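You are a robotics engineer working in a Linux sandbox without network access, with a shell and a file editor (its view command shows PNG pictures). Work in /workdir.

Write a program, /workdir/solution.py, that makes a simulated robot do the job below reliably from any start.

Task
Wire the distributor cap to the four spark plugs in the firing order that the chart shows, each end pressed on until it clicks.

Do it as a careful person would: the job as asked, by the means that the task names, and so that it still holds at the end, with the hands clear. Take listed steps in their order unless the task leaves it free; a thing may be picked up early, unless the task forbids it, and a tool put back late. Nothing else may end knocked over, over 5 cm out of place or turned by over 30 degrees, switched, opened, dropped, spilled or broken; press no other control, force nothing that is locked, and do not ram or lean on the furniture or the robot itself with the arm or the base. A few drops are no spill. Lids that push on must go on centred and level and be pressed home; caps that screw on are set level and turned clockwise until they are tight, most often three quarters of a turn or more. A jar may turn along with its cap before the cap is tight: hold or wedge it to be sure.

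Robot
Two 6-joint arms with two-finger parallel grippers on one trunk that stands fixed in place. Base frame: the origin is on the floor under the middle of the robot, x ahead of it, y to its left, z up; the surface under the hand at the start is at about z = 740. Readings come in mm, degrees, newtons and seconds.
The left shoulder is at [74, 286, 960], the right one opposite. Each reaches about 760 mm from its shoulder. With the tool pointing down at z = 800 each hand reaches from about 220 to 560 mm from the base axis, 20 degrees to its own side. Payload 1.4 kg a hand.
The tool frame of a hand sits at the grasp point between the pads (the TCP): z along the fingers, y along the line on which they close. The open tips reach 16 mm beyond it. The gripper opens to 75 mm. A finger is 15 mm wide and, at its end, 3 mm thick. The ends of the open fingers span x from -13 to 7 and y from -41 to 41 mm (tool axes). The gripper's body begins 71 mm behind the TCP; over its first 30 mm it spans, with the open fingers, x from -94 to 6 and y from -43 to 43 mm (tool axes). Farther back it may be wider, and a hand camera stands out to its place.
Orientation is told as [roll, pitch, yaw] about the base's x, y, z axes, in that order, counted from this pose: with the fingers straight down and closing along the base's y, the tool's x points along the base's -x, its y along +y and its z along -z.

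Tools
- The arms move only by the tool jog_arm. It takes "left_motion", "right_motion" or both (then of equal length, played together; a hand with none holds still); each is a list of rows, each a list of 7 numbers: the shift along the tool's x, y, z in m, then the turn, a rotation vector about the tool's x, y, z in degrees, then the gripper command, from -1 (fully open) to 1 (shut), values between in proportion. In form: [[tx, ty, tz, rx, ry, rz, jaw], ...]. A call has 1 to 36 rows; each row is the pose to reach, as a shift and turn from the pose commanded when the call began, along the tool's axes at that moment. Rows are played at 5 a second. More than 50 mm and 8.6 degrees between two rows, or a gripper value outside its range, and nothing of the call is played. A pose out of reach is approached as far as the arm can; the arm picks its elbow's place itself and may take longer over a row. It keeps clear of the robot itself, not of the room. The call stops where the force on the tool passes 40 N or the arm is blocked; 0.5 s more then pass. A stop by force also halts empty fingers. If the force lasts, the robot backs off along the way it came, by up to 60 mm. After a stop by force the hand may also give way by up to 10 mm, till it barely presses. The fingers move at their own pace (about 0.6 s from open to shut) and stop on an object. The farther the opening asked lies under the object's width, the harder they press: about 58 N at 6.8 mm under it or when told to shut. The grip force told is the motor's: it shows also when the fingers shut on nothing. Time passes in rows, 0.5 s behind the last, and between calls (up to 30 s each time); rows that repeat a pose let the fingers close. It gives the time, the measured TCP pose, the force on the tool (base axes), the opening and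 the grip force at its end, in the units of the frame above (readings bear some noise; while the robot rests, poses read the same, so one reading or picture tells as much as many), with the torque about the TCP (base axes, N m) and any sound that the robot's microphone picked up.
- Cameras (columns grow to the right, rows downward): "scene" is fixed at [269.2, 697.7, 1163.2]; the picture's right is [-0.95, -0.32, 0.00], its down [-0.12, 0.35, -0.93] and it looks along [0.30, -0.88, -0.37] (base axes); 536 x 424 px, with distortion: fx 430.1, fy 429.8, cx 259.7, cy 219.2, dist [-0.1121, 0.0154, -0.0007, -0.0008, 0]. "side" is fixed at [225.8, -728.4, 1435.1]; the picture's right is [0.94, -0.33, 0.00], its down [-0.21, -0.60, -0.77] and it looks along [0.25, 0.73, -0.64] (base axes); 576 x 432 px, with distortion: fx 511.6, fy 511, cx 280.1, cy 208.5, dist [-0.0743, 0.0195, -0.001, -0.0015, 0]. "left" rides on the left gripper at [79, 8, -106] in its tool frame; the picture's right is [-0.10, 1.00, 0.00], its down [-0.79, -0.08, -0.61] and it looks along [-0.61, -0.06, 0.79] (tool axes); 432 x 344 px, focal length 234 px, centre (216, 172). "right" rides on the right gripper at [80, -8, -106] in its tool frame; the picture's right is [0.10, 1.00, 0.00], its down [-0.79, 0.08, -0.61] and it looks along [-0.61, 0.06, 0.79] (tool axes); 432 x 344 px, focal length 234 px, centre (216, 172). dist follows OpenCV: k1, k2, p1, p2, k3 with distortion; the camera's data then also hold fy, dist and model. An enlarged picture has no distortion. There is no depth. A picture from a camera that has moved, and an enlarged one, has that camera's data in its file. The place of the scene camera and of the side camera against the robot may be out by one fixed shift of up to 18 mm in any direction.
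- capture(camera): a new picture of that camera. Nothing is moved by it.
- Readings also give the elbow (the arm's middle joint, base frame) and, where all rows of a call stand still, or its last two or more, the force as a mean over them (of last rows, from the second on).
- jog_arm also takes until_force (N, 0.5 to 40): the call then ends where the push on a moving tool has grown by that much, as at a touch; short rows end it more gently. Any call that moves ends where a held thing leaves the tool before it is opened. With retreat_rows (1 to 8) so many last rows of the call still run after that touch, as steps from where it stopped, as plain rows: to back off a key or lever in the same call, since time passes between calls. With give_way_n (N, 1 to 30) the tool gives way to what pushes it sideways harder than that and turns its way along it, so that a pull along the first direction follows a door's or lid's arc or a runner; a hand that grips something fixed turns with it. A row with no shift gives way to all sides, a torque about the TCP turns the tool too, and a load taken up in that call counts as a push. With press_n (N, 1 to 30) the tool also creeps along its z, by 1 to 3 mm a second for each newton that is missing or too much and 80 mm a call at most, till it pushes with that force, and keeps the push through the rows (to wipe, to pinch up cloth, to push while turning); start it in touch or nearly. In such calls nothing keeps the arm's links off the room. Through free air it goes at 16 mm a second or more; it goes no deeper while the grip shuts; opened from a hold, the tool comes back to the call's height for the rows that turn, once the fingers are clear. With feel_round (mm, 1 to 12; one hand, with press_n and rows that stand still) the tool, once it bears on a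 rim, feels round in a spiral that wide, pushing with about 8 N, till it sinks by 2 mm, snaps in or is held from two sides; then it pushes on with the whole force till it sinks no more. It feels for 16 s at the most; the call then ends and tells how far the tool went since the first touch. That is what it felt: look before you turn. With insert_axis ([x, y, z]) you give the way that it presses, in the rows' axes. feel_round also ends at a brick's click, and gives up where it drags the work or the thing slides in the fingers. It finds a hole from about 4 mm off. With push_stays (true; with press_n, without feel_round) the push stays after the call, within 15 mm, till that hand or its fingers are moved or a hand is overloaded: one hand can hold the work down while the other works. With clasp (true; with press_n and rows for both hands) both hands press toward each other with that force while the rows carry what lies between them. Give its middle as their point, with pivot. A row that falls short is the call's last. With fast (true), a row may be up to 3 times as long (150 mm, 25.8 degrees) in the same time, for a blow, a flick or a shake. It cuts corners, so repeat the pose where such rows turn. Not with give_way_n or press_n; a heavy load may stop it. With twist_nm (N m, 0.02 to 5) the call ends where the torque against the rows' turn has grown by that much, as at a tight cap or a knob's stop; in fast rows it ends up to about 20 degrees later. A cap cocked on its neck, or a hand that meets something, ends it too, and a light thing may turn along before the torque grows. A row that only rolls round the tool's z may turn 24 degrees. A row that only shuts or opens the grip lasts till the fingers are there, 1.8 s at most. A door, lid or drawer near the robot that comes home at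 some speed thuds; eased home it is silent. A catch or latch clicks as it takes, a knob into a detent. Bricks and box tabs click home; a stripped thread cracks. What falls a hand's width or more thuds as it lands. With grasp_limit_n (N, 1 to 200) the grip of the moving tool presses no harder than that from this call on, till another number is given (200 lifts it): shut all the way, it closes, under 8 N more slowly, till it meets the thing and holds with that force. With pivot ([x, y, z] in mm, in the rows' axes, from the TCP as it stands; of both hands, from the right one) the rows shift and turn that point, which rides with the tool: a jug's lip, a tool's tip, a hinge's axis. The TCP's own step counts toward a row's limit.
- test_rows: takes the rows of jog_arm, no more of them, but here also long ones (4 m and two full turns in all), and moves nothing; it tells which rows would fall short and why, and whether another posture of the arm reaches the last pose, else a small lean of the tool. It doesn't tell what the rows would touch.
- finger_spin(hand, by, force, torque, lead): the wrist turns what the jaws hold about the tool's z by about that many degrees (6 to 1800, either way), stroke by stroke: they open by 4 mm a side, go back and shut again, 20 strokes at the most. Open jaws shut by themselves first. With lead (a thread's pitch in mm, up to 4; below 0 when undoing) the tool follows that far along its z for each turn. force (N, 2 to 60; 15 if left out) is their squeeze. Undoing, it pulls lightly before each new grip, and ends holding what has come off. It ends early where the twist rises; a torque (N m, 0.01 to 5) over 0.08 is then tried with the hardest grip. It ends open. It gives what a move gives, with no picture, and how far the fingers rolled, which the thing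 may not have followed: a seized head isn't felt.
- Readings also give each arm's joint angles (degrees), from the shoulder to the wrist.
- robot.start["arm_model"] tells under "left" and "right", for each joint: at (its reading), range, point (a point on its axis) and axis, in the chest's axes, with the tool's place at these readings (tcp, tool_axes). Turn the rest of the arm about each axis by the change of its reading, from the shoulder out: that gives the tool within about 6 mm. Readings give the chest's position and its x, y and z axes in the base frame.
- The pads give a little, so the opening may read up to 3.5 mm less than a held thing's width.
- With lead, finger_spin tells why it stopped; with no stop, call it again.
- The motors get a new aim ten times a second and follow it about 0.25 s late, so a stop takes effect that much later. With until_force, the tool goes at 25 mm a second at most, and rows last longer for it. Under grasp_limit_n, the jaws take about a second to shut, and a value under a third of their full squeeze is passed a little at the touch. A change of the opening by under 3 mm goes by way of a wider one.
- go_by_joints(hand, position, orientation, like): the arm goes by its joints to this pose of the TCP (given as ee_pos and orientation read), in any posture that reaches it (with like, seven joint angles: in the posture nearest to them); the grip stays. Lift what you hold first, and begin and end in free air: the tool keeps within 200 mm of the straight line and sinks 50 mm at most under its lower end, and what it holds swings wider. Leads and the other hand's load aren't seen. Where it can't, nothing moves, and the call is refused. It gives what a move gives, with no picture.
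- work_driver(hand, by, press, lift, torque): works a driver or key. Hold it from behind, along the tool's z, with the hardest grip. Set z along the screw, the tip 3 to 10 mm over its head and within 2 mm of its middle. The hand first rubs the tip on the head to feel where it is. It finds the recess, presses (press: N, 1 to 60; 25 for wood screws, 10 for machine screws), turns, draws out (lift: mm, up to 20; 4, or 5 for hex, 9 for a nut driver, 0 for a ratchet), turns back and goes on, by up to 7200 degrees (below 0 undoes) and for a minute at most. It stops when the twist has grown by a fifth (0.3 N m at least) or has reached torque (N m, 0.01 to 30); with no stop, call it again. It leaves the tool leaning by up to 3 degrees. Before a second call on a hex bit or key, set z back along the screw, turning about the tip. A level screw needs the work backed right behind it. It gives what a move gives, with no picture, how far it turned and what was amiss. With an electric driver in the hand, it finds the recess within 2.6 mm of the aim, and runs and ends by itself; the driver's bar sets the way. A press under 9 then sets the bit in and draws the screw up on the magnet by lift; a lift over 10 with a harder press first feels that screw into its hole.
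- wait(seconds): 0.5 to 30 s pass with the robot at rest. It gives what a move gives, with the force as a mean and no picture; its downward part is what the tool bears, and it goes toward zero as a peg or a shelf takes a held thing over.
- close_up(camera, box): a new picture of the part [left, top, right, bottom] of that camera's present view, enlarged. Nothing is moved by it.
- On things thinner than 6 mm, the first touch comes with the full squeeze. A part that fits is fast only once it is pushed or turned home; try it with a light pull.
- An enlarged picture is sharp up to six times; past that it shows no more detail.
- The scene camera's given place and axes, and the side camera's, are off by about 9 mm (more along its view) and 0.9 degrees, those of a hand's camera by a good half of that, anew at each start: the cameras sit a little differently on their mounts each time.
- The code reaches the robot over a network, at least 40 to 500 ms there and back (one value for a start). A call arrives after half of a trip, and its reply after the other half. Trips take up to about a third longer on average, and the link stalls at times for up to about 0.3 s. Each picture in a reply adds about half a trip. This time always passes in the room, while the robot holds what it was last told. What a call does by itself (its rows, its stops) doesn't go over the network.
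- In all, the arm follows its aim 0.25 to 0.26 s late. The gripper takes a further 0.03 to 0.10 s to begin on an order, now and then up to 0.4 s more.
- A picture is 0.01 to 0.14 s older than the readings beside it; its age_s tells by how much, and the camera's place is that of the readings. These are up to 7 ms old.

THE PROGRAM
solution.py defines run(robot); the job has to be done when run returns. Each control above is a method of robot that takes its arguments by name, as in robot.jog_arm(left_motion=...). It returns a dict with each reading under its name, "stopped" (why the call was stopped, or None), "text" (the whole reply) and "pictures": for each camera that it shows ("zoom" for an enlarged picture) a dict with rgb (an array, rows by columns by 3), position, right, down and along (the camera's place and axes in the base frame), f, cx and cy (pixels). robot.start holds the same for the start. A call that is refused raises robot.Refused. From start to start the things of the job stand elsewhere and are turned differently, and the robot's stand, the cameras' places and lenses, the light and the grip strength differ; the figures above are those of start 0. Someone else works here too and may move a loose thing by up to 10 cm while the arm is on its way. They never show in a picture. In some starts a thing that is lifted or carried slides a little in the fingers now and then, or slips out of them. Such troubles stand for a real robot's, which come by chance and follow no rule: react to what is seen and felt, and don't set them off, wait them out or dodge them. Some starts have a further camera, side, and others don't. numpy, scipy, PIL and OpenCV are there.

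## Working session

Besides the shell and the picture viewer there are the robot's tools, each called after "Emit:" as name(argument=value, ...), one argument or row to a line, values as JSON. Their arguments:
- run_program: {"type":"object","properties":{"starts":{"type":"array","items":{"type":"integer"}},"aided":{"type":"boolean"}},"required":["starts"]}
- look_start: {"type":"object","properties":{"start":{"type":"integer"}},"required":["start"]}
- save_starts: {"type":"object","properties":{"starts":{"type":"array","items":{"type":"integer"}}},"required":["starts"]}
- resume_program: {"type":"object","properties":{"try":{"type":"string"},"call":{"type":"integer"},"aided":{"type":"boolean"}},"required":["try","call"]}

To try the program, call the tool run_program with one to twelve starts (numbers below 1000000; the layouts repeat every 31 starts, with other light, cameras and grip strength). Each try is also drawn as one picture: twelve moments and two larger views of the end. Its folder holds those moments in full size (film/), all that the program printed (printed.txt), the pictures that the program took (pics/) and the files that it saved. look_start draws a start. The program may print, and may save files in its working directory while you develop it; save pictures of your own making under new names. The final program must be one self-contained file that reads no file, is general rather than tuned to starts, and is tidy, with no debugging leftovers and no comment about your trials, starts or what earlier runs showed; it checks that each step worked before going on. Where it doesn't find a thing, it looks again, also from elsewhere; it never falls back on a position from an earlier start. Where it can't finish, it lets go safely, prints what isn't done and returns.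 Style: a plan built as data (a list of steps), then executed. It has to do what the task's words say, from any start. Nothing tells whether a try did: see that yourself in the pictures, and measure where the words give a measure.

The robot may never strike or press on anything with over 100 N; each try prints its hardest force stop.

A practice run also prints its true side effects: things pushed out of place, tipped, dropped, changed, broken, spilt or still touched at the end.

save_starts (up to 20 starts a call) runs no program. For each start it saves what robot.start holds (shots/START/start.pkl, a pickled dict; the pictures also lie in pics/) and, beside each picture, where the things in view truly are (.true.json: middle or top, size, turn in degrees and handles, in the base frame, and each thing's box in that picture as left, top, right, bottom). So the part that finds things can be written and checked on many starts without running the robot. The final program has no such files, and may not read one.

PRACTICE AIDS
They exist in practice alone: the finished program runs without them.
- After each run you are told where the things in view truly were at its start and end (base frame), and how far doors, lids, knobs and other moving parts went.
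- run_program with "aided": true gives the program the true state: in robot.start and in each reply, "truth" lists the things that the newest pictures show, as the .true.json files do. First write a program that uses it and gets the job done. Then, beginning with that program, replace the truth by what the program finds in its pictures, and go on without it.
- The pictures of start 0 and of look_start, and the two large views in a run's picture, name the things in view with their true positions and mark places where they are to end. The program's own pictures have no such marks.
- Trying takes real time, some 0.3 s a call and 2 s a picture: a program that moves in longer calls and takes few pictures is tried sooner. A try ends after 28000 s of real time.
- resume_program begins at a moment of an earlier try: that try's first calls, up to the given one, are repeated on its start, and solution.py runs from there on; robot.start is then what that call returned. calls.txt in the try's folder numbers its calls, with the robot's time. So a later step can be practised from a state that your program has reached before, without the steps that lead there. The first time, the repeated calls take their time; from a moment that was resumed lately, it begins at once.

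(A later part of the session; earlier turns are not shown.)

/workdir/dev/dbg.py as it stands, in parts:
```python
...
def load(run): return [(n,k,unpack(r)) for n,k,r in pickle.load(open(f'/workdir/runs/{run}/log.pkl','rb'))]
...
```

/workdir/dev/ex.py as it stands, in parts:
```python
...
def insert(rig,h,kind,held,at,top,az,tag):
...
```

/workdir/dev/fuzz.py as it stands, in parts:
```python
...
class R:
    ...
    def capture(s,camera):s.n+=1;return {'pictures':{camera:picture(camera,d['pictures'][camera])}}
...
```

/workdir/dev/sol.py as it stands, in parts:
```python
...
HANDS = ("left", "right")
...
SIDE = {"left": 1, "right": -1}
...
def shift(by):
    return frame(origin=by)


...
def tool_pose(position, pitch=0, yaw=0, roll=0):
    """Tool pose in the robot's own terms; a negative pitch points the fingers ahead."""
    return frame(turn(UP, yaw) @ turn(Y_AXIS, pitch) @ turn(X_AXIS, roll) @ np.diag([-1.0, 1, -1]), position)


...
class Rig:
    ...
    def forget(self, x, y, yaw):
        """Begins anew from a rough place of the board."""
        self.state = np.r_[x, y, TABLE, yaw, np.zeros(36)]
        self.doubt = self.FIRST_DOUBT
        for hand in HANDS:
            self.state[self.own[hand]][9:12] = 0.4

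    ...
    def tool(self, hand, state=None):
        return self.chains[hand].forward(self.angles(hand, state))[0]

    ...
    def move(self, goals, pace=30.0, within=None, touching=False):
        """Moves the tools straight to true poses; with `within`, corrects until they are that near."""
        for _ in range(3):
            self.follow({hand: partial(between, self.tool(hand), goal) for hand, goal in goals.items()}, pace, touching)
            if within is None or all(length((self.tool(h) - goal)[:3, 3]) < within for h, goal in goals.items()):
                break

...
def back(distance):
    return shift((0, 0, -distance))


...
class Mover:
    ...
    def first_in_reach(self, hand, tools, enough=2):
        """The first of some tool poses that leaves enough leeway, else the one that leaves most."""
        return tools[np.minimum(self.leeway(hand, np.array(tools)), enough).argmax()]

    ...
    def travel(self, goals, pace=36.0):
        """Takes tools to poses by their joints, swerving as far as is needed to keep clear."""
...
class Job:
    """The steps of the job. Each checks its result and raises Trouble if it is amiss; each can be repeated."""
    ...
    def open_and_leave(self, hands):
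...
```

Emit:
run_program(
  starts=[279,280,281,282,283,284,285,291,301,303,304,307],
)

```text
start 279: the program ran to its end; ended at 502 s after 280 calls; force stops 0; side effects: none; picture: runs/039_start279/film.png
truly, at the start (base frame, mm): ignition lead middle [409.0, 230.0, 745.0]; black lead end middle [307.0, 215.0, 748.0], turned -68.0 degrees; orange lead end middle [325.0, 170.0, 749.0], turned -68.0 degrees; ignition lead middle [391.0, 90.0, 745.0]; black lead end middle [289.0, 99.0, 748.0], turned -83.0 degrees; orange lead end middle [295.0, 51.0, 749.0], turned -83.0 degrees; ignition lead middle [431.0, -266.0, 745.0]; black lead end middle [348.0, -205.0, 748.0], turned -113.0 degrees; orange lead end middle [330.0, -249.0, 749.0], turned -113.0 degrees; ignition lead middle [594.0, -353.0, 745.0]; black lead end middle [491.0, -350.0, 748.0], turned -78.0 degrees; orange lead end middle [502.0, -397.0, 749.0], turned -78.0 degrees
truly, at the end (base frame, mm): ignition lead middle [482.0, -70.0, 943.0]; black lead end middle [574.0, -88.0, 883.0], turned 68.0 degrees; orange lead end middle [417.0, -39.0, 824.0], turned -113.0 degrees; ignition lead middle [488.0, -100.0, 940.0]; black lead end middle [574.0, -42.0, 883.0], turned -162.0 degrees; orange lead end middle [418.0, -142.0, 824.0], turned -120.0 degrees; ignition lead middle [464.0, -86.0, 942.0]; black lead end middle [528.0, -42.0, 883.0], turned -76.0 degrees; orange lead end middle [418.0, -91.0, 824.0], turned -72.0 degrees; ignition lead middle [462.0, -23.0, 938.0]; black lead end middle [528.0, -88.0, 883.0], turned -20.0 degrees; orange lead end middle [418.0, 13.0, 824.0], turned 29.0 degrees
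All four leads are on.

start 280: the program ran to its end; ended at 439 s after 272 calls; force stops 0; side effects: none; picture: runs/039_start280/film.png
truly, at the start (base frame, mm): ignition lead middle [536.0, 225.0, 745.0]; black lead end middle [433.0, 232.0, 748.0], turned -80.0 degrees; orange lead end middle [442.0, 185.0, 749.0], turned -80.0 degrees; ignition lead middle [353.0, 98.0, 745.0]; black lead end middle [251.0, 87.0, 748.0], turned -73.0 degrees; orange lead end middle [266.0, 41.0, 749.0], turned -73.0 degrees; ignition lead middle [369.0, -231.0, 745.0]; black lead end middle [270.0, -201.0, 748.0], turned -93.0 degrees; orange lead end middle [268.0, -249.0, 749.0], turned -93.0 degrees; ignition lead middle [428.0, -385.0, 745.0]; black lead end middle [357.0, -310.0, 748.0], turned -123.0 degrees; orange lead end middle [331.0, -351.0, 749.0], turned -123.0 degrees
truly, at the end (base frame, mm): ignition lead middle [405.0, -33.0, 942.0]; black lead end middle [478.0, -87.0, 883.0], turned -168.0 degrees; orange lead end middle [368.0, 12.0, 824.0], turned -128.0 degrees; ignition lead middle [444.0, -115.0, 935.0]; black lead end middle [524.0, -43.0, 883.0], turned -175.0 degrees; orange lead end middle [368.0, -143.0, 824.0], turned -89.0 degrees; ignition lead middle [415.0, -79.0, 943.0]; black lead end middle [479.0, -42.0, 883.0], turned -90.0 degrees; orange lead end middle [367.0, -91.0, 824.0], turned -40.0 degrees; ignition lead middle [437.0, -60.0, 941.0]; black lead end middle [524.0, -88.0, 883.0], turned -3.0 degrees; orange lead end middle [369.0, -39.0, 824.0], turned 27.0 degrees
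All four leads are on.

start 281: the program ran to its end; ended at 576 s after 300 calls; force stops 0; side effects: none; picture: runs/039_start281/film.png
truly, at the start (base frame, mm): ignition lead middle [539.0, 211.0, 745.0]; black lead end middle [437.0, 223.0, 748.0], turned -83.0 degrees; orange lead end middle [443.0, 175.0, 749.0], turned -83.0 degrees; ignition lead middle [531.0, 113.0, 745.0]; black lead end middle [430.0, 136.0, 748.0], turned -89.0 degrees; orange lead end middle [432.0, 88.0, 749.0], turned -89.0 degrees; ignition lead middle [407.0, -212.0, 747.0]; black lead end middle [316.0, -157.0, 748.0], turned -95.0 degrees; orange lead end middle [313.0, -204.0, 749.0], turned -95.0 degrees; ignition lead middle [413.0, -305.0, 745.0]; black lead end middle [310.0, -317.0, 748.0], turned -70.0 degrees; orange lead end middle [327.0, -362.0, 749.0], turned -70.0 degrees
truly, at the end (base frame, mm): ignition lead middle [457.0, -41.0, 941.0]; black lead end middle [529.0, -88.0, 883.0], turned -175.0 degrees; orange lead end middle [419.0, 12.0, 824.0], turned -117.0 degrees; ignition lead middle [484.0, -63.0, 944.0]; black lead end middle [574.0, -88.0, 883.0], turned -155.0 degrees; orange lead end middle [418.0, -40.0, 824.0], turned 135.0 degrees; ignition lead middle [491.0, -116.0, 933.0]; black lead end middle [575.0, -42.0, 883.0], turned -128.0 degrees; orange lead end middle [417.0, -143.0, 824.0], turned -71.0 degrees; ignition lead middle [465.0, -82.0, 945.0]; black lead end middle [528.0, -42.0, 883.0], turned -109.0 degrees; orange lead end middle [417.0, -91.0, 824.0], turned -70.0 degrees
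enter 2 orange: the orange end sits badly between the fingers
All four leads are on.

start 282: the program ran to its end; ended at 430 s after 278 calls; force stops 0; side effects: none; picture: runs/039_start282/film.png
truly, at the start (base frame, mm): ignition lead middle [323.0, 126.0, 745.0]; black lead end middle [249.0, 198.0, 748.0], turned -120.0 degrees; orange lead end middle [225.0, 156.0, 749.0], turned -121.0 degrees; ignition lead middle [506.0, 170.0, 745.0]; black lead end middle [404.0, 165.0, 748.0], turned -73.0 degrees; orange lead end middle [418.0, 119.0, 749.0], turned -73.0 degrees; ignition lead middle [320.0, -278.0, 745.0]; black lead end middle [227.0, -231.0, 748.0], turned -103.0 degrees; orange lead end middle [217.0, -278.0, 749.0], turned -103.0 degrees; ignition lead middle [328.0, -371.0, 745.0]; black lead end middle [230.0, -339.0, 748.0], turned -94.0 degrees; orange lead end middle [227.0, -387.0, 749.0], turned -95.0 degrees
truly, at the end (base frame, mm): ignition lead middle [356.0, -36.0, 942.0]; black lead end middle [428.0, -88.0, 883.0], turned -172.0 degrees; orange lead end middle [319.0, 12.0, 824.0], turned -153.0 degrees; ignition lead middle [393.0, -112.0, 936.0]; black lead end middle [474.0, -42.0, 883.0], turned -176.0 degrees; orange lead end middle [318.0, -141.0, 824.0], turned -81.0 degrees; ignition lead middle [369.0, -81.0, 941.0]; black lead end middle [429.0, -42.0, 883.0], turned -92.0 degrees; orange lead end middle [317.0, -91.0, 824.0], turned -22.0 degrees; ignition lead middle [385.0, -63.0, 942.0]; black lead end middle [474.0, -88.0, 883.0], turned -5.0 degrees; orange lead end middle [319.0, -40.0, 824.0], turned 27.0 degrees
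pick_up 3: stopped in row 2 (right hand): the held thing left the tool; the commanded pose is now the measured one
All four leads are on.

start 283: the program ran to its end; ended at 485 s after 282 calls; force stops 0; side effects: none; picture: runs/039_start283/film.png
truly, at the start (base frame, mm): ignition lead middle [516.0, 271.0, 745.0]; black lead end middle [414.0, 260.0, 748.0], turned -70.0 degrees; orange lead end middle [430.0, 215.0, 749.0], turned -71.0 degrees; ignition lead middle [440.0, 95.0, 745.0]; black lead end middle [357.0, 146.0, 748.0], turned -119.0 degrees; orange lead end middle [335.0, 104.0, 749.0], turned -119.0 degrees; ignition lead middle [523.0, -256.0, 745.0]; black lead end middle [423.0, -232.0, 748.0], turned -90.0 degrees; orange lead end middle [423.0, -280.0, 749.0], turned -90.0 degrees; ignition lead middle [441.0, -362.0, 745.0]; black lead end middle [339.0, -343.0, 748.0], turned -87.0 degrees; orange lead end middle [342.0, -391.0, 749.0], turned -87.0 degrees
truly, at the end (base frame, mm): ignition lead middle [454.0, -39.0, 940.0]; black lead end middle [528.0, -88.0, 883.0], turned -164.0 degrees; orange lead end middle [418.0, 12.0, 824.0], turned -118.0 degrees; ignition lead middle [492.0, -111.0, 938.0]; black lead end middle [574.0, -43.0, 883.0], turned -166.0 degrees; orange lead end middle [418.0, -143.0, 824.0], turned -134.0 degrees; ignition lead middle [465.0, -79.0, 942.0]; black lead end middle [528.0, -42.0, 883.0], turned -104.0 degrees; orange lead end middle [417.0, -91.0, 824.0], turned -69.0 degrees; ignition lead middle [481.0, -67.0, 942.0]; black lead end middle [574.0, -88.0, 883.0], turned -14.0 degrees; orange lead end middle [418.0, -40.0, 824.0], turned 159.0 degrees
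All four leads are on.

start 284: the program ran to its end; ended at 531 s after 288 calls; force stops 0; side effects: none; picture: runs/039_start284/film.png
truly, at the start (base frame, mm): ignition lead middle [345.0, 96.0, 745.0]; black lead end middle [250.0, 137.0, 748.0], turned -100.0 degrees; orange lead end middle [242.0, 90.0, 749.0], turned -100.0 degrees; ignition lead middle [479.0, 12.0, 745.0]; black lead end middle [380.0, 40.0, 748.0], turned -92.0 degrees; orange lead end middle [379.0, -8.0, 749.0], turned -92.0 degrees; ignition lead middle [355.0, -304.0, 751.0]; black lead end middle [266.0, -248.0, 749.0], turned -102.0 degrees; orange lead end middle [257.0, -295.0, 749.0], turned -102.0 degrees; ignition lead middle [390.0, -497.0, 745.0]; black lead end middle [325.0, -416.0, 748.0], turned -128.0 degrees; orange lead end middle [296.0, -454.0, 749.0], turned -128.0 degrees
truly, at the end (base frame, mm): ignition lead middle [445.0, -217.0, 935.0]; black lead end middle [524.0, -143.0, 883.0], turned -161.0 degrees; orange lead end middle [368.0, -243.0, 824.0], turned -67.0 degrees; ignition lead middle [403.0, -136.0, 941.0]; black lead end middle [478.0, -188.0, 883.0], turned -160.0 degrees; orange lead end middle [368.0, -88.0, 824.0], turned -135.0 degrees; ignition lead middle [418.0, -192.0, 939.0]; black lead end middle [479.0, -142.0, 883.0], turned -95.0 degrees; orange lead end middle [368.0, -192.0, 824.0], turned -36.0 degrees; ignition lead middle [435.0, -162.0, 940.0]; black lead end middle [524.0, -188.0, 883.0], turned -15.0 degrees; orange lead end middle [368.0, -139.0, 824.0], turned 31.0 degrees
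All four leads are on.

start 285: the program ran to its end; ended at 591 s after 305 calls; force stops 0; side effects: none; picture: runs/039_start285/film.png
truly, at the start (base frame, mm): ignition lead middle [545.0, 181.0, 745.0]; black lead end middle [444.0, 160.0, 748.0], turned -64.0 degrees; orange lead end middle [465.0, 117.0, 749.0], turned -65.0 degrees; ignition lead middle [359.0, -12.0, 745.0]; black lead end middle [273.0, 27.0, 748.0], turned -114.0 degrees; orange lead end middle [254.0, -17.0, 749.0], turned -114.0 degrees; ignition lead middle [526.0, -379.0, 745.0]; black lead end middle [433.0, -342.0, 748.0], turned -99.0 degrees; orange lead end middle [427.0, -367.0, 749.0], turned -109.0 degrees; ignition lead middle [370.0, -432.0, 745.0]; black lead end middle [266.0, -436.0, 749.0], turned -75.0 degrees; orange lead end middle [281.0, -482.0, 749.0], turned -75.0 degrees
truly, at the end (base frame, mm): ignition lead middle [441.0, -213.0, 937.0]; black lead end middle [524.0, -143.0, 883.0], turned -175.0 degrees; orange lead end middle [368.0, -242.0, 824.0], turned -95.0 degrees; ignition lead middle [417.0, -125.0, 943.0]; black lead end middle [478.0, -187.0, 883.0], turned -161.0 degrees; orange lead end middle [368.0, -87.0, 824.0], turned -179.0 degrees; ignition lead middle [419.0, -182.0, 943.0]; black lead end middle [479.0, -142.0, 883.0], turned -112.0 degrees; orange lead end middle [368.0, -191.0, 824.0], turned -42.0 degrees; ignition lead middle [440.0, -155.0, 941.0]; black lead end middle [524.0, -188.0, 883.0], turned -7.0 degrees; orange lead end middle [369.0, -139.0, 824.0], turned 17.0 degrees
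line_up 1 orange: the orange end sits badly between the fingers
All four leads are on.

start 291: the program ran to its end; ended at 857 s after 470 calls; force stops 0; side effects: none; picture: runs/039_start291/film.png
truly, at the start (base frame, mm): ignition lead middle [430.0, 209.0, 745.0]; black lead end middle [328.0, 222.0, 748.0], turned -84.0 degrees; orange lead end middle [333.0, 175.0, 749.0], turned -84.0 degrees; ignition lead middle [416.0, 107.0, 745.0]; black lead end middle [316.0, 95.0, 748.0], turned -70.0 degrees; orange lead end middle [323.0, 69.0, 749.0], turned -80.0 degrees; ignition lead middle [395.0, -168.0, 775.0]; black lead end middle [307.0, -130.0, 749.0], turned -67.0 degrees; orange lead end middle [325.0, -174.0, 749.0], turned -68.0 degrees; ignition lead middle [576.0, -367.0, 745.0]; black lead end middle [476.0, -341.0, 748.0], turned -91.0 degrees; orange lead end middle [476.0, -388.0, 749.0], turned -91.0 degrees
truly, at the end (base frame, mm): ignition lead middle [454.0, -33.0, 920.0]; black lead end middle [528.0, -87.0, 883.0], turned -165.0 degrees; orange lead end middle [419.0, 13.0, 824.0], turned -115.0 degrees; ignition lead middle [486.0, -65.0, 943.0]; black lead end middle [575.0, -88.0, 883.0], turned -141.0 degrees; orange lead end middle [417.0, -39.0, 824.0], turned 177.0 degrees; ignition lead middle [434.0, -26.0, 900.0]; black lead end middle [528.0, -42.0, 883.0], turned -129.0 degrees; orange lead end middle [415.0, -91.0, 824.0], turned 100.0 degrees; ignition lead middle [493.0, -106.0, 939.0]; black lead end middle [574.0, -43.0, 883.0], turned -120.0 degrees; orange lead end middle [418.0, -143.0, 824.0], turned -72.0 degrees
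line_up 4 orange: the orange end sits badly between the fingers
enter 2 orange: the orange end sits badly between the fingers
press 2 orange: stopped in row 5 (left hand): the arm was blocked; the commanded pose is now the measured one
line_up 2 orange: the orange end is not seen between the fingers
All four leads are on.

start 301: the program ran to its end; ended at 724 s after 336 calls; force stops 0; side effects: none; picture: runs/039_start301/film.png
truly, at the start (base frame, mm): ignition lead middle [449.0, 232.0, 745.0]; black lead end middle [349.0, 255.0, 748.0], turned -89.0 degrees; orange lead end middle [350.0, 207.0, 749.0], turned -89.0 degrees; ignition lead middle [372.0, 156.0, 745.0]; black lead end middle [274.0, 126.0, 748.0], turned -59.0 degrees; orange lead end middle [299.0, 85.0, 749.0], turned -59.0 degrees; ignition lead middle [347.0, -166.0, 783.0]; black lead end middle [279.0, -98.0, 749.0], turned -95.0 degrees; orange lead end middle [275.0, -145.0, 749.0], turned -95.0 degrees; ignition lead middle [408.0, -309.0, 745.0]; black lead end middle [305.0, -319.0, 748.0], turned -71.0 degrees; orange lead end middle [321.0, -364.0, 749.0], turned -71.0 degrees
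truly, at the end (base frame, mm): ignition lead middle [432.0, -75.0, 942.0]; black lead end middle [524.0, -88.0, 883.0], turned 73.0 degrees; orange lead end middle [368.0, -40.0, 824.0], turned -111.0 degrees; ignition lead middle [408.0, -39.0, 942.0]; black lead end middle [479.0, -88.0, 883.0], turned -174.0 degrees; orange lead end middle [368.0, 12.0, 824.0], turned -119.0 degrees; ignition lead middle [394.0, -23.0, 887.0]; black lead end middle [478.0, -42.0, 883.0], turned -100.0 degrees; orange lead end middle [369.0, -90.0, 824.0], turned 110.0 degrees; ignition lead middle [444.0, -102.0, 937.0]; black lead end middle [524.0, -42.0, 883.0], turned -101.0 degrees; orange lead end middle [368.0, -141.0, 824.0], turned -41.0 degrees
share 3: there is no room to take the hanging end
share 3: there is no room to take the hanging end
share 3: there is no room to take the hanging end
All four leads are on.

start 303: the program ran to its end; ended at 546 s after 326 calls; force stops 0; side effects: none; picture: runs/039_start303/film.png
truly, at the start (base frame, mm): ignition lead middle [424.0, 272.0, 745.0]; black lead end middle [328.0, 233.0, 748.0], turned -54.0 degrees; orange lead end middle [357.0, 194.0, 749.0], turned -54.0 degrees; ignition lead middle [413.0, 55.0, 770.0]; black lead end middle [329.0, 101.0, 750.0], turned -108.0 degrees; orange lead end middle [317.0, 49.0, 749.0], turned -109.0 degrees; ignition lead middle [428.0, -313.0, 745.0]; black lead end middle [348.0, -248.0, 748.0], turned -115.0 degrees; orange lead end middle [327.0, -291.0, 749.0], turned -116.0 degrees; ignition lead middle [596.0, -286.0, 745.0]; black lead end middle [495.0, -308.0, 750.0], turned -63.0 degrees; orange lead end middle [518.0, -354.0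, 749.0], turned -63.0 degrees
truly, at the end (base frame, mm): ignition lead middle [484.0, -104.0, 940.0]; black lead end middle [574.0, -43.0, 883.0], turned -151.0 degrees; orange lead end middle [418.0, -143.0, 824.0], turned -136.0 degrees; ignition lead middle [506.0, -5.0, 901.0]; black lead end middle [529.0, -88.0, 883.0], turned -156.0 degrees; orange lead end middle [418.0, 12.0, 824.0], turned 124.0 degrees; ignition lead middle [460.0, -80.0, 945.0]; black lead end middle [527.0, -42.0, 883.0], turned -89.0 degrees; orange lead end middle [417.0, -91.0, 824.0], turned -72.0 degrees; ignition lead middle [489.0, -50.0, 940.0]; black lead end middle [574.0, -88.0, 883.0], turned -3.0 degrees; orange lead end middle [418.0, -39.0, 824.0], turned 57.0 degrees
enter 3 black: the black end is not seen between the fingers
All four leads are on.

start 304: the program ran to its end; ended at 517 s after 285 calls; force stops 0; side effects: none; picture: runs/039_start304/film.png
truly, at the start (base frame, mm): ignition lead middle [506.0, 142.0, 745.0]; black lead end middle [409.0, 176.0, 748.0], turned -96.0 degrees; orange lead end middle [404.0, 128.0, 749.0], turned -96.0 degrees; ignition lead middle [358.0, -32.0, 771.0]; black lead end middle [291.0, 41.0, 749.0], turned -119.0 degrees; orange lead end middle [268.0, -2.0, 749.0], turned -121.0 degrees; ignition lead middle [371.0, -264.0, 745.0]; black lead end middle [264.0, -262.0, 748.0], turned -63.0 degrees; orange lead end middle [286.0, -304.0, 749.0], turned -63.0 degrees; ignition lead middle [474.0, -372.0, 745.0]; black lead end middle [372.0, -385.0, 748.0], turned -69.0 degrees; orange lead end middle [389.0, -430.0, 749.0], turned -70.0 degrees
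truly, at the end (base frame, mm): ignition lead middle [434.0, -118.0, 942.0]; black lead end middle [525.0, -138.0, 883.0], turned -150.0 degrees; orange lead end middle [368.0, -89.0, 824.0], turned -130.0 degrees; ignition lead middle [417.0, -100.0, 931.0]; black lead end middle [478.0, -137.0, 884.0], turned -164.0 degrees; orange lead end middle [431.0, -115.0, 817.0], turned -180.0 degrees; ignition lead middle [453.0, -172.0, 928.0]; black lead end middle [524.0, -93.0, 883.0], turned -83.0 degrees; orange lead end middle [368.0, -193.0, 824.0], turned -35.0 degrees; ignition lead middle [421.0, -137.0, 942.0]; black lead end middle [479.0, -92.0, 883.0], turned -110.0 degrees; orange lead end middle [368.0, -141.0, 824.0], turned -36.0 degrees
All four leads were set, but by the sounds one end may be loose.

start 307: the program ran to its end; ended at 643 s after 329 calls; force stops 0; side effects: none; picture: runs/039_start307/film.png
truly, at the start (base frame, mm): ignition lead middle [528.0, 194.0, 745.0]; black lead end middle [431.0, 228.0, 748.0], turned -96.0 degrees; orange lead end middle [427.0, 180.0, 749.0], turned -96.0 degrees; ignition lead middle [462.0, 133.0, 745.0]; black lead end middle [359.0, 137.0, 748.0], turned -79.0 degrees; orange lead end middle [369.0, 90.0, 749.0], turned -79.0 degrees; ignition lead middle [402.0, -142.0, 777.0]; black lead end middle [308.0, -155.0, 748.0], turned -67.0 degrees; orange lead end middle [326.0, -199.0, 749.0], turned -68.0 degrees; ignition lead middle [461.0, -266.0, 745.0]; black lead end middle [357.0, -267.0, 748.0], turned -75.0 degrees; orange lead end middle [373.0, -319.0, 749.0], turned -73.0 degrees
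truly, at the end (base frame, mm): ignition lead middle [484.0, -62.0, 943.0]; black lead end middle [574.0, -88.0, 883.0], turned -121.0 degrees; orange lead end middle [418.0, -39.0, 824.0], turned -176.0 degrees; ignition lead middle [456.0, -42.0, 941.0]; black lead end middle [529.0, -88.0, 883.0], turned -176.0 degrees; orange lead end middle [419.0, 12.0, 824.0], turned -118.0 degrees; ignition lead middle [482.0, -95.0, 939.0]; black lead end middle [574.0, -43.0, 883.0], turned -105.0 degrees; orange lead end middle [418.0, -142.0, 824.0], turned -62.0 degrees; ignition lead middle [464.0, -81.0, 945.0]; black lead end middle [528.0, -42.0, 883.0], turned -102.0 degrees; orange lead end middle [417.0, -91.0, 824.0], turned -71.0 degrees
line_up 2 orange: the orange end sits badly between the fingers
All four leads are on.
```

View /workdir/runs/039_start304/film.png

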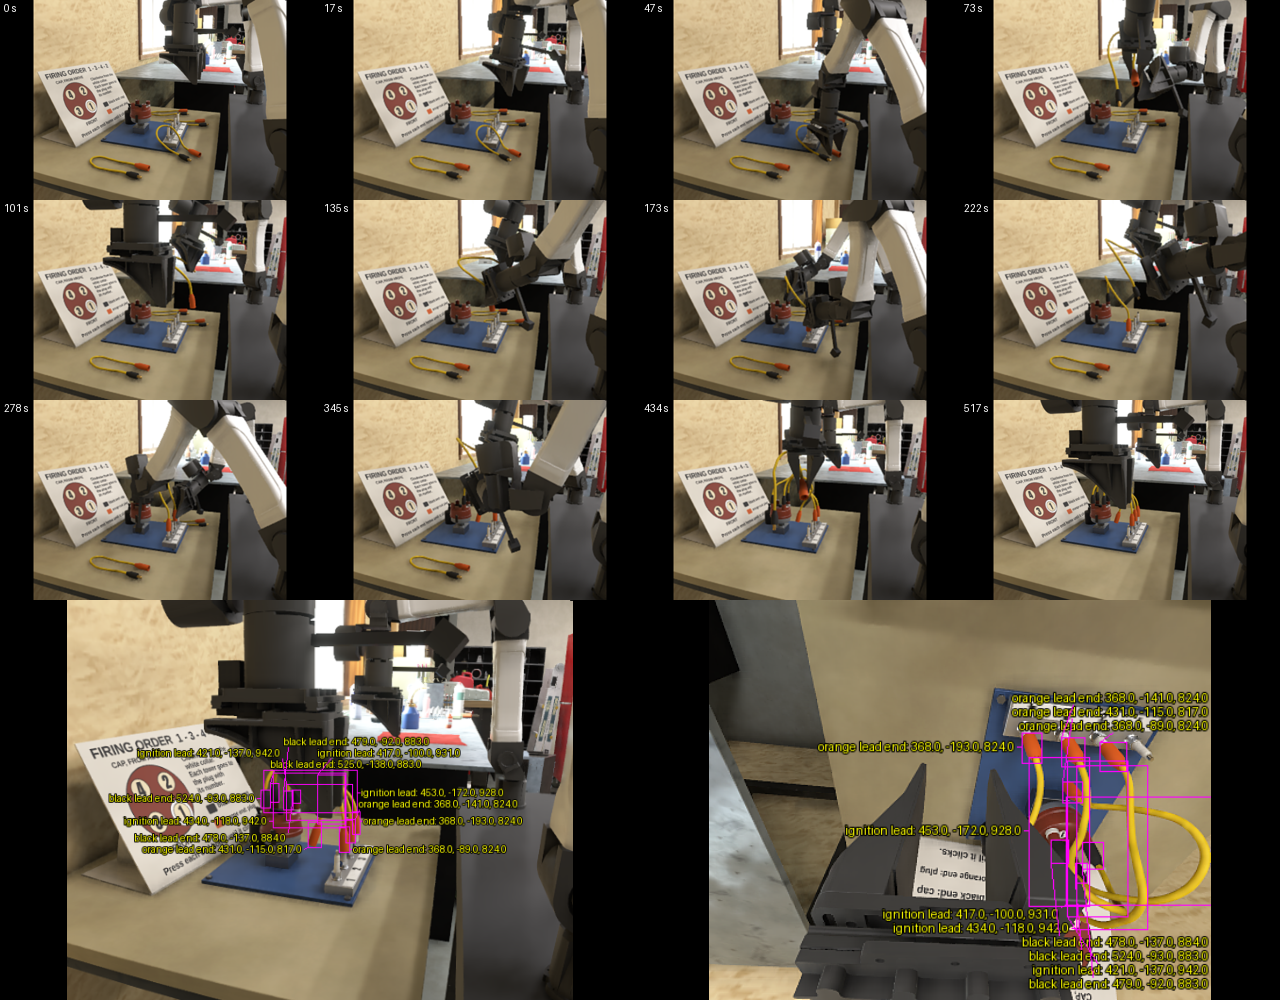

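```bash
cd /workdir; cat runs/039_start304/calls.txt | awk '{printf "%s:%d:%s ", $1,$2,substr($4,1,3)}' | fold -w 200 | head -30; echo; ls runs/039_start304/pics/*.png | xargs -n1 basename | tr '\n' ' ' | sed 's/.png//g' | fold -w 200; cat runs/039_start304/pics/030_*.json | head -c 600
```

```text
1:0:cap 2:0:cap 3:1:cap 4:1:cap 5:4:jog 6:5:jog 7:6:cap 8:8:jog 9:8:cap 10:11:jog 11:11:cap 12:14:jog 13:17:jog 14:17:cap 15:20:jog 16:20:cap 17:22:jog 18:23:cap 19:26:jog 20:28:jog 21:29:cap 22:29:ca
p 23:32:jog 24:32:cap 25:33:cap 26:40:jog 27:41:cap 28:43:jog 29:44:jog 30:44:clo 31:45:jog 32:47:jog 33:48:jog 34:49:jog 35:51:jog 36:52:jog 37:55:jog 38:59:jog 39:64:jog 40:66:wai 41:66:cap 42:66:ca
p 43:73:jog 44:75:wai 45:75:cap 46:75:cap 47:81:jog 48:81:clo 49:84:jog 50:84:clo 51:87:jog 52:87:clo 53:89:jog 54:90:jog 55:92:jog 56:93:jog 57:96:jog 58:101:jog 59:104:jog 60:106:wai 61:106:cap 62:1
07:cap 63:119:jog 64:121:wai 65:121:cap 66:121:cap 67:127:jog 68:127:clo 69:130:jog 70:130:clo 71:133:jog 72:133:clo 73:134:jog 74:141:jog 75:143:jog 76:144:jog 77:145:jog 78:146:cap 79:146:clo 80:147
:cap 81:147:clo 82:149:jog 83:150:cap 84:150:clo 85:154:jog 86:155:jog 87:155:cap 88:156:clo 89:159:jog 90:161:jog 91:163:jog 92:165:jog 93:166:jog 94:169:jog 95:170:jog 96:173:jog 97:174:jog 98:175:j
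og 99:176:jog 100:178:jog 101:179:jog 102:181:jog 103:187:jog 104:188:cap 105:188:cap 106:191:jog 107:191:cap 108:192:cap 109:197:jog 110:198:cap 111:200:jog 112:201:jog 113:201:clo 114:202:jog 115:20
4:jog 116:205:jog 117:207:jog 118:210:jog 119:217:jog 120:221:jog 121:223:wai 122:223:cap 123:224:cap 124:228:jog 125:229:clo 126:231:jog 127:232:clo 128:234:jog 129:235:clo 130:236:jog 131:242:jog 13
2:244:jog 133:245:jog 134:247:jog 135:247:cap 136:247:clo 137:248:cap 138:248:clo 139:251:jog 140:252:jog 141:253:cap 142:253:clo 143:257:jog 144:258:jog 145:258:cap 146:258:clo 147:262:jog 148:265:jo
g 149:266:jog 150:269:jog 151:270:jog 152:272:jog 153:274:jog 154:275:jog 155:277:jog 156:278:jog 157:280:jog 158:281:jog 159:283:jog 160:286:jog 161:292:jog 162:292:cap 163:293:cap 164:296:jog 165:29
6:cap 166:297:cap 167:301:jog 168:301:cap 169:304:jog 170:305:jog 171:305:clo 172:306:jog 173:308:jog 174:309:jog 175:310:jog 176:311:jog 177:313:jog 178:316:jog 179:324:jog 180:327:jog 181:329:wai 18
2:329:cap 183:330:cap 184:336:jog 185:338:wai 186:338:cap 187:338:cap 188:344:jog 189:345:clo 190:347:jog 191:348:clo 192:351:jog 193:351:clo 194:353:jog 195:358:jog 196:361:jog 197:362:jog 198:363:jo
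g 199:364:cap 200:364:clo 201:365:cap 202:366:clo 203:368:jog 204:369:jog 205:369:cap 206:370:clo 207:374:jog 208:375:jog 209:375:cap 210:376:clo 211:380:jog 212:382:jog 213:383:jog 214:386:jog 215:38
7:jog 216:389:jog 217:390:jog 218:392:jog 219:394:jog 220:395:jog 221:396:jog 222:398:jog 223:400:jog 224:402:jog 225:408:jog 226:408:cap 227:409:cap 228:411:jog 229:411:cap 230:412:cap 231:415:jog 23
2:415:cap 233:417:jog 234:418:jog 235:418:clo 236:420:jog 237:421:jog 238:422:jog 239:423:jog 240:424:jog 241:426:jog 242:429:jog 243:433:jog 244:442:jog 245:444:wai 246:444:cap 247:444:cap 248:451:jo
g 249:451:clo 250:454:jog 251:454:clo 252:457:jog 253:457:clo 254:459:jog 255:467:jog 256:469:jog 257:471:jog 258:472:jog 259:472:cap 260:473:clo 261:474:cap 262:474:clo 263:477:jog 264:478:jog 265:47
8:cap 266:478:clo 267:482:jog 268:484:jog 269:484:cap 270:484:clo 271:488:jog 272:490:jog 273:491:jog 274:493:jog 275:495:jog 276:497:jog 277:499:jog 278:501:jog 279:502:jog 280:504:jog 281:505:jog 28
2:507:jog 283:508:jog 284:510:jog 285:516:jog 
000_left 000_right 000_scene 000_side 001_scene 002_side 003_left 004_right 008_right 010_right 013_right 017_left 019_left 022_left 026_left 027_right 029_left 030_right 033_left 036_zoom 051_left 05
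2_right 056_left 057_right 060_zoom 062_zoom 065_zoom 077_left 078_right 082_left 083_right 086_zoom 088_zoom 090_zoom 098_right 099_zoom 100_left 101_zoom 103_right 104_zoom 108_left 109_zoom 128_lef
t 129_right 131_left 132_right 135_right 138_zoom 149_left 150_right 152_zoom 154_zoom 157_zoom 163_left 165_zoom 166_right 167_zoom 170_left 171_zoom 174_right 175_zoom 194_left 195_right 197_left 19
8_right 200_right 203_zoom 216_left 217_right 220_left 221_right 223_zoom 226_zoom 228_zoom 235_left 236_zoom 237_right 238_zoom 241_left 242_zoom 245_right 246_zoom 264_left 265_right 267_left 268_ri
ght 270_left 273_zoom 285_left 286_right 288_zoom 290_zoom 293_zoom 299_right 300_zoom 301_left 302_zoom 305_right 306_zoom 310_left 311_zoom {"position": [306.2, -363.7, 1084.2], "right": [-0.148, 0.9885, -0.0312], "down": [0.7422, 0.132, 0.6571], "along": [0.6536, 0.0741, -0.7532], "f": 234.1, "cx": 216.0, "cy": 172.0, "age_s": 0.029}
```

```bash
cd /workdir && python3 -c "
import cv2,numpy as np
ns='264_left 267_left 270_left 285_left 286_right 299_right 301_left 302_zoom 305_right 310_left 311_zoom'.split()
ims=[cv2.resize(cv2.imread(f'runs/039_start304/pics/{n}.png'),(432,344)) for n in ns]+[cv2.resize(cv2.imread('runs/039_start304/film/10_434s.png'),(432,344))]
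for i,n in zip(ims,ns):cv2.putText(i,n,(4,16),0,0.5,(255,255,255),2)
print(cv2.imwrite('view/f304.png',np.vstack([np.hstack(ims[k:k+4]) for k in (0,4,8)])))"
```

```text
True
```

View /workdir/view/f304.png

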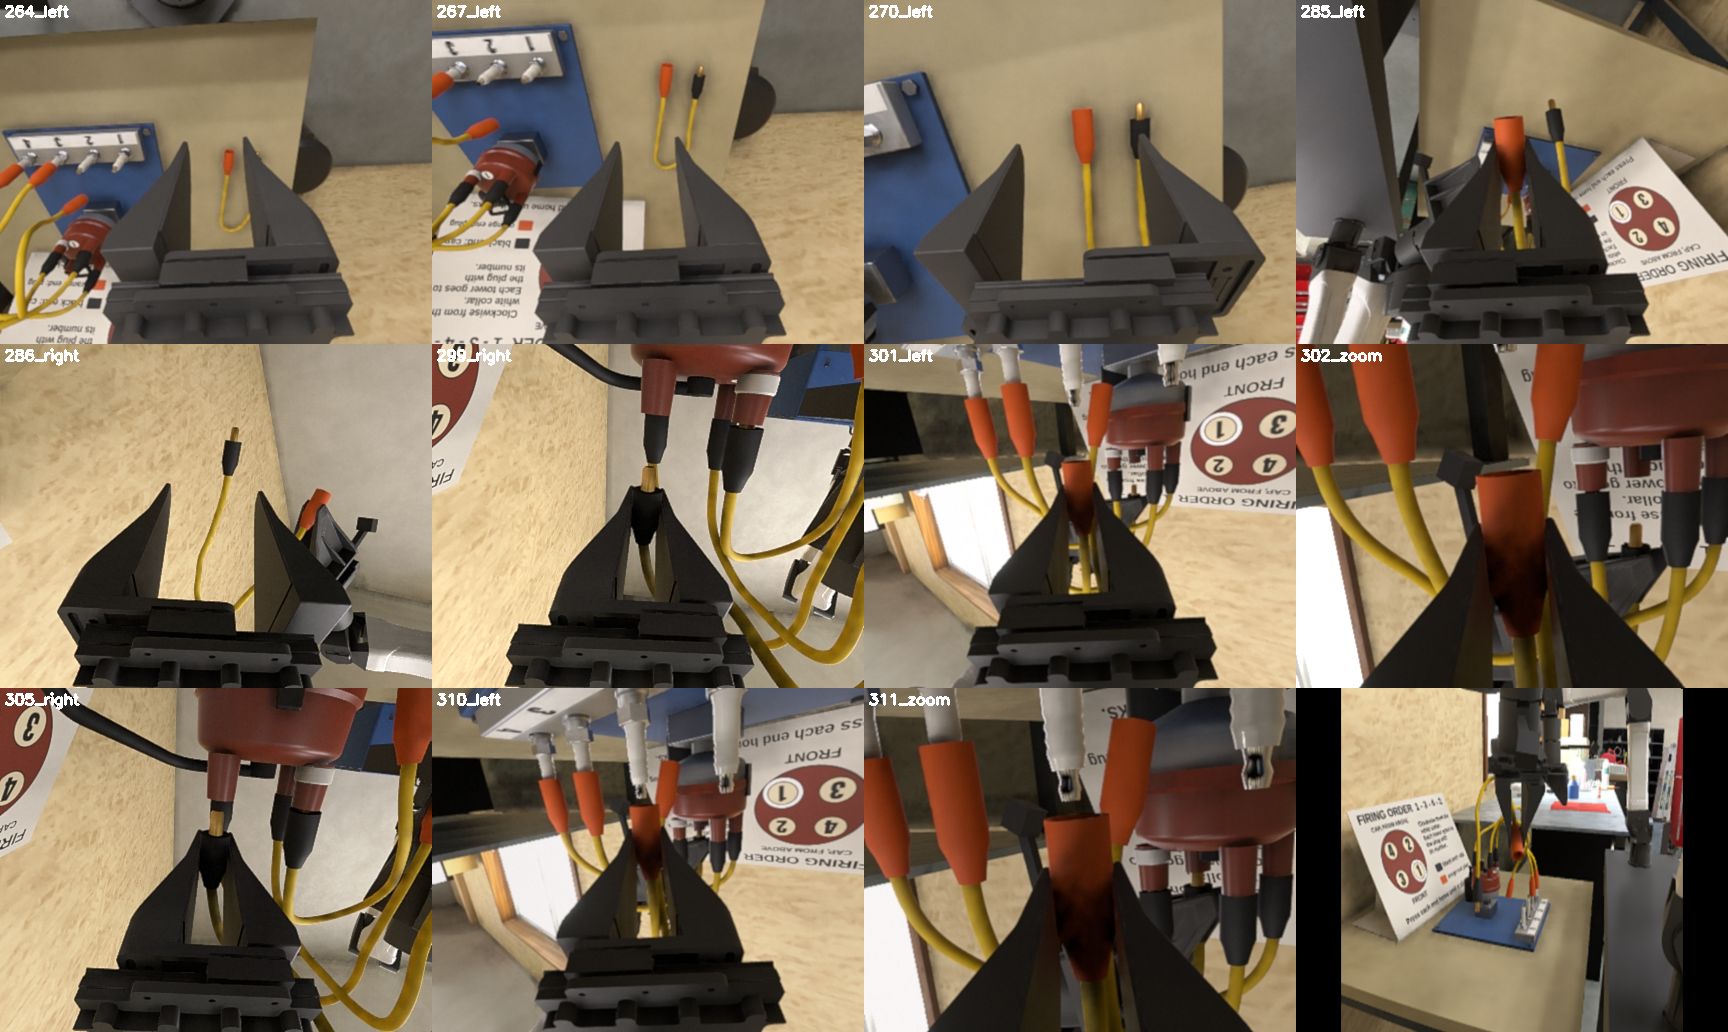

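```bash
cd /workdir && python3 -c "
import cv2,numpy as np
ns='128_left 163_left 166_right 170_left 174_right 194_left 197_left 216_left 217_right 220_left 221_right 235_left 237_right 241_left 245_right'.split()
ims=[cv2.resize(cv2.imread(f'runs/039_start304/pics/{n}.png'),(432,344)) for n in ns]+[cv2.resize(cv2.imread('runs/039_start304/film/09_345s.png'),(432,344))]
for i,n in zip(ims,ns):cv2.putText(i,n,(4,16),0,0.5,(255,255,255),2)
print(cv2.imwrite('view/f304.png',np.vstack([np.hstack(ims[k:k+4]) for k in (0,4,8,12)])))"
```

```text
True
```

View /workdir/view/f304.png

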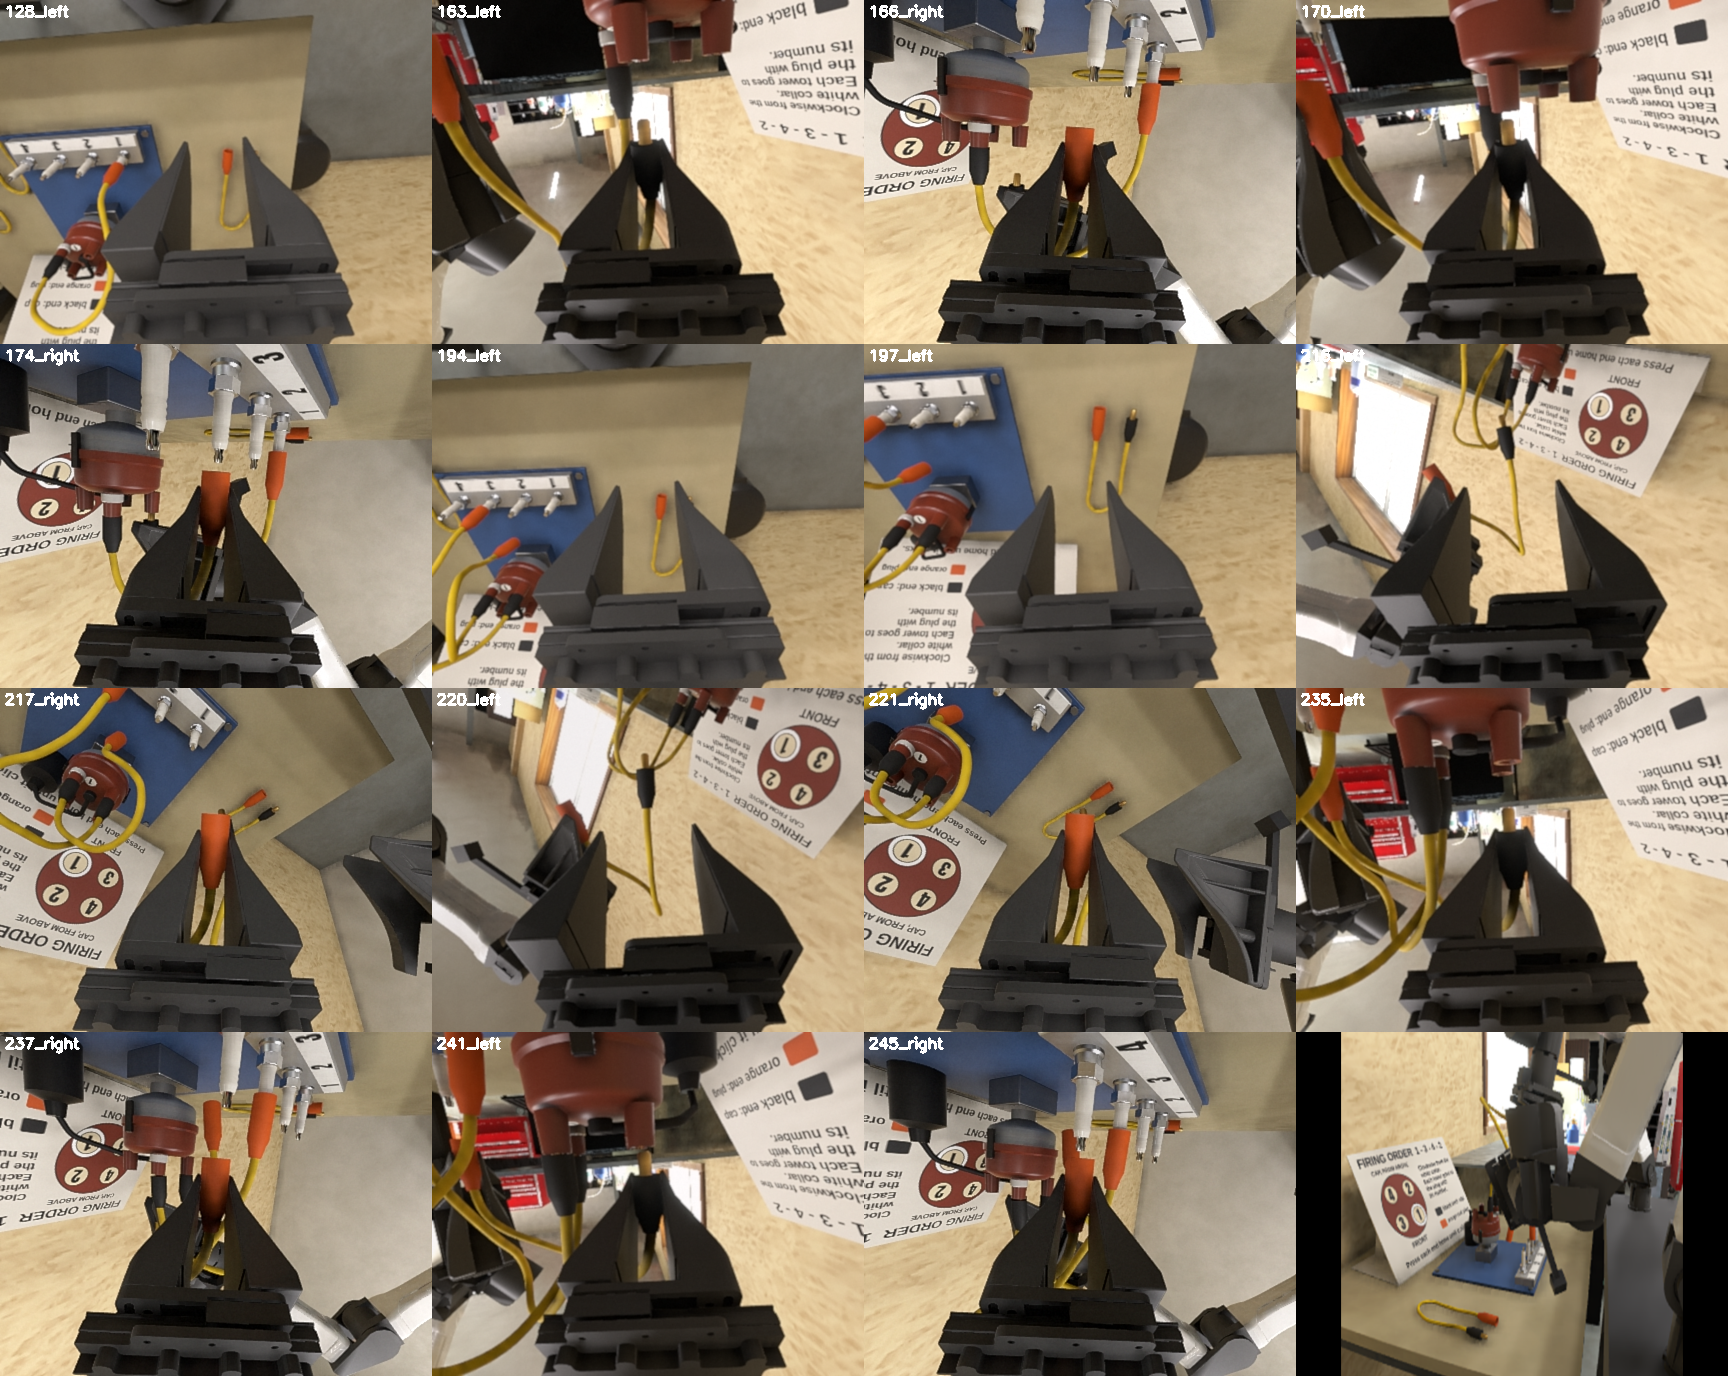

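```bash
cd /workdir && cat > dev/exp.py <<'E'
import sys,pickle;sys.path.insert(0,'/workdir/dev')
import sol;from sol import *
class P:
    def __init__(s,r):
        d=pickle.load(open('/workdir/shots/0/start.pkl','rb'));s.r=r;s.start={**d,**r.start,'pictures':d['pictures']};s.d=d
    def __getattr__(s,k):return getattr(s.r,k)
def setup(robot,bx,by):
    p=P(robot);st=p.start;p.start=p.d;job=Job(p);p.start=st;rig=job.rig;rig.reading=st;rig.forget(bx,by,0)
    rig.openings.update(left=0,right=0)
    def snap(tag,cams=('scene','side','left')):
        print(tag,'| heard',rig.heard,[np.round(rig.reading[h+'_ee_pos']).tolist() for h in HANDS],rig.reading['left_force'],rig.reading['left_orientation'])
        for c in cams:
            try:robot.capture(camera=c)
            except robot.Refused:pass
    return job,rig,snap
E
cat > solution.py <<'E'
import sys;sys.path.insert(0,'/workdir/dev')
from exp import *
def run(robot):
    job,rig,snap=setup(robot,501.5,-115)
    snap('start')
    T={h:rig.tool(h) for h in HANDS}
    job.open_and_leave(HANDS);snap('left')
    ways={'left':[shift(v)@T['left'] for v in ((10,40,162),(10,40,47),(0,0,47))],'right':[shift(v)@T['right'] for v in ((-35,-10,220),(-35,-10,90),(0,0,90))]}
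    for stage in (2,1,0):
        rig.move({h:job.mover.first_in_reach(h,[w[stage]@back(f) for f in (40,20,0)]) for h,w in ways.items()},pace=25,touching=True);snap(stage)
    job.wired+=[1,3]
    job.mover.travel({h:tool_pose((260,-115+SIDE[h]*240,980),5) for h in HANDS});snap('survey')
E
```

```text
(no output)
```

Emit:
resume_program(
  try="039_start304",
  call=155,
)

```text
start 304: the program ran to its end; ended at 298 s after 24 calls; force stops 0; side effects: none; picture: runs/040_start304/film.png
truly, at the start (base frame, mm): ignition lead middle [506.0, 142.0, 745.0]; black lead end middle [409.0, 176.0, 748.0], turned -96.0 degrees; orange lead end middle [404.0, 128.0, 749.0], turned -96.0 degrees; ignition lead middle [358.0, -32.0, 771.0]; black lead end middle [291.0, 41.0, 749.0], turned -119.0 degrees; orange lead end middle [268.0, -2.0, 749.0], turned -121.0 degrees; ignition lead middle [371.0, -264.0, 745.0]; black lead end middle [264.0, -262.0, 748.0], turned -63.0 degrees; orange lead end middle [286.0, -304.0, 749.0], turned -63.0 degrees; ignition lead middle [474.0, -372.0, 745.0]; black lead end middle [372.0, -385.0, 748.0], turned -69.0 degrees; orange lead end middle [389.0, -430.0, 749.0], turned -70.0 degrees
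truly, at the end (base frame, mm): ignition lead middle [506.0, 142.0, 745.0]; black lead end middle [409.0, 176.0, 748.0], turned -96.0 degrees; orange lead end middle [404.0, 128.0, 749.0], turned -96.0 degrees; ignition lead middle [417.0, -103.0, 934.0]; black lead end middle [478.0, -137.0, 884.0], turned -164.0 degrees; orange lead end middle [428.0, -119.0, 821.0], turned -175.0 degrees; ignition lead middle [371.0, -264.0, 745.0]; black lead end middle [264.0, -262.0, 748.0], turned -63.0 degrees; orange lead end middle [286.0, -304.0, 749.0], turned -63.0 degrees; ignition lead middle [422.0, -137.0, 943.0]; black lead end middle [479.0, -92.0, 883.0], turned -110.0 degrees; orange lead end middle [368.0, -141.0, 824.0], turned -36.0 degrees
start | heard  [[482.0, -95.0, 884.0], [358.0, -144.0, 839.0]] [-1.4, 0.4, 0.9] [-2.1, -74.6, -70.6]
left | heard  [[460.0, -47.0, 870.0], [346.0, -175.0, 874.0]] [3.8, -3.2, -3.0] [-10.7, -69.8, -61.5]
2 | heard  [[450.0, -47.0, 874.0], [339.0, -173.0, 950.0]] [0.1, -3.2, -9.4] [-15.5, -64.6, -57.1]
1 | heard  [[455.0, -19.0, 866.0], [306.0, -182.0, 952.0]] [6.7, -15.5, -15.5] [-15.5, -62.6, -56.8]
0 | heard pop [[484.0, -16.0, 1060.0], [299.0, -184.0, 1080.0]] [2.3, -0.5, 1.5] [-1.2, -73.6, -70.4]
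survey | heard pop [[259.0, 125.0, 980.0], [262.0, -353.0, 981.0]] [-0.7, 0.8, -0.7] [1.0, 6.9, 0.3]
```

```bash
cd /workdir && cp solution.py dev/exp1.py; cp dev/solution_039.py solution.py; cat > dev/sheet.py <<'E'
import sys,glob,cv2,numpy as np
fs=sorted(glob.glob(f'/workdir/runs/{sys.argv[1]}*/pics/*.png'))[-int(sys.argv[2]):]
rows=[]
for cam,box in (('scene',(130,0,460,330)),('side',(130,0,460,330)),('left',(50,0,394,344))):
    r=[cv2.resize(cv2.imread(f)[box[1]:box[3],box[0]:box[2]],(330,330)) for f in fs if f.endswith(cam+'.png')]
    if r:rows.append(np.hstack(r))
cv2.imwrite('/workdir/view/a.png',np.vstack(rows))
E
python3 dev/sheet.py 040 18
```

```text
(no output)
```

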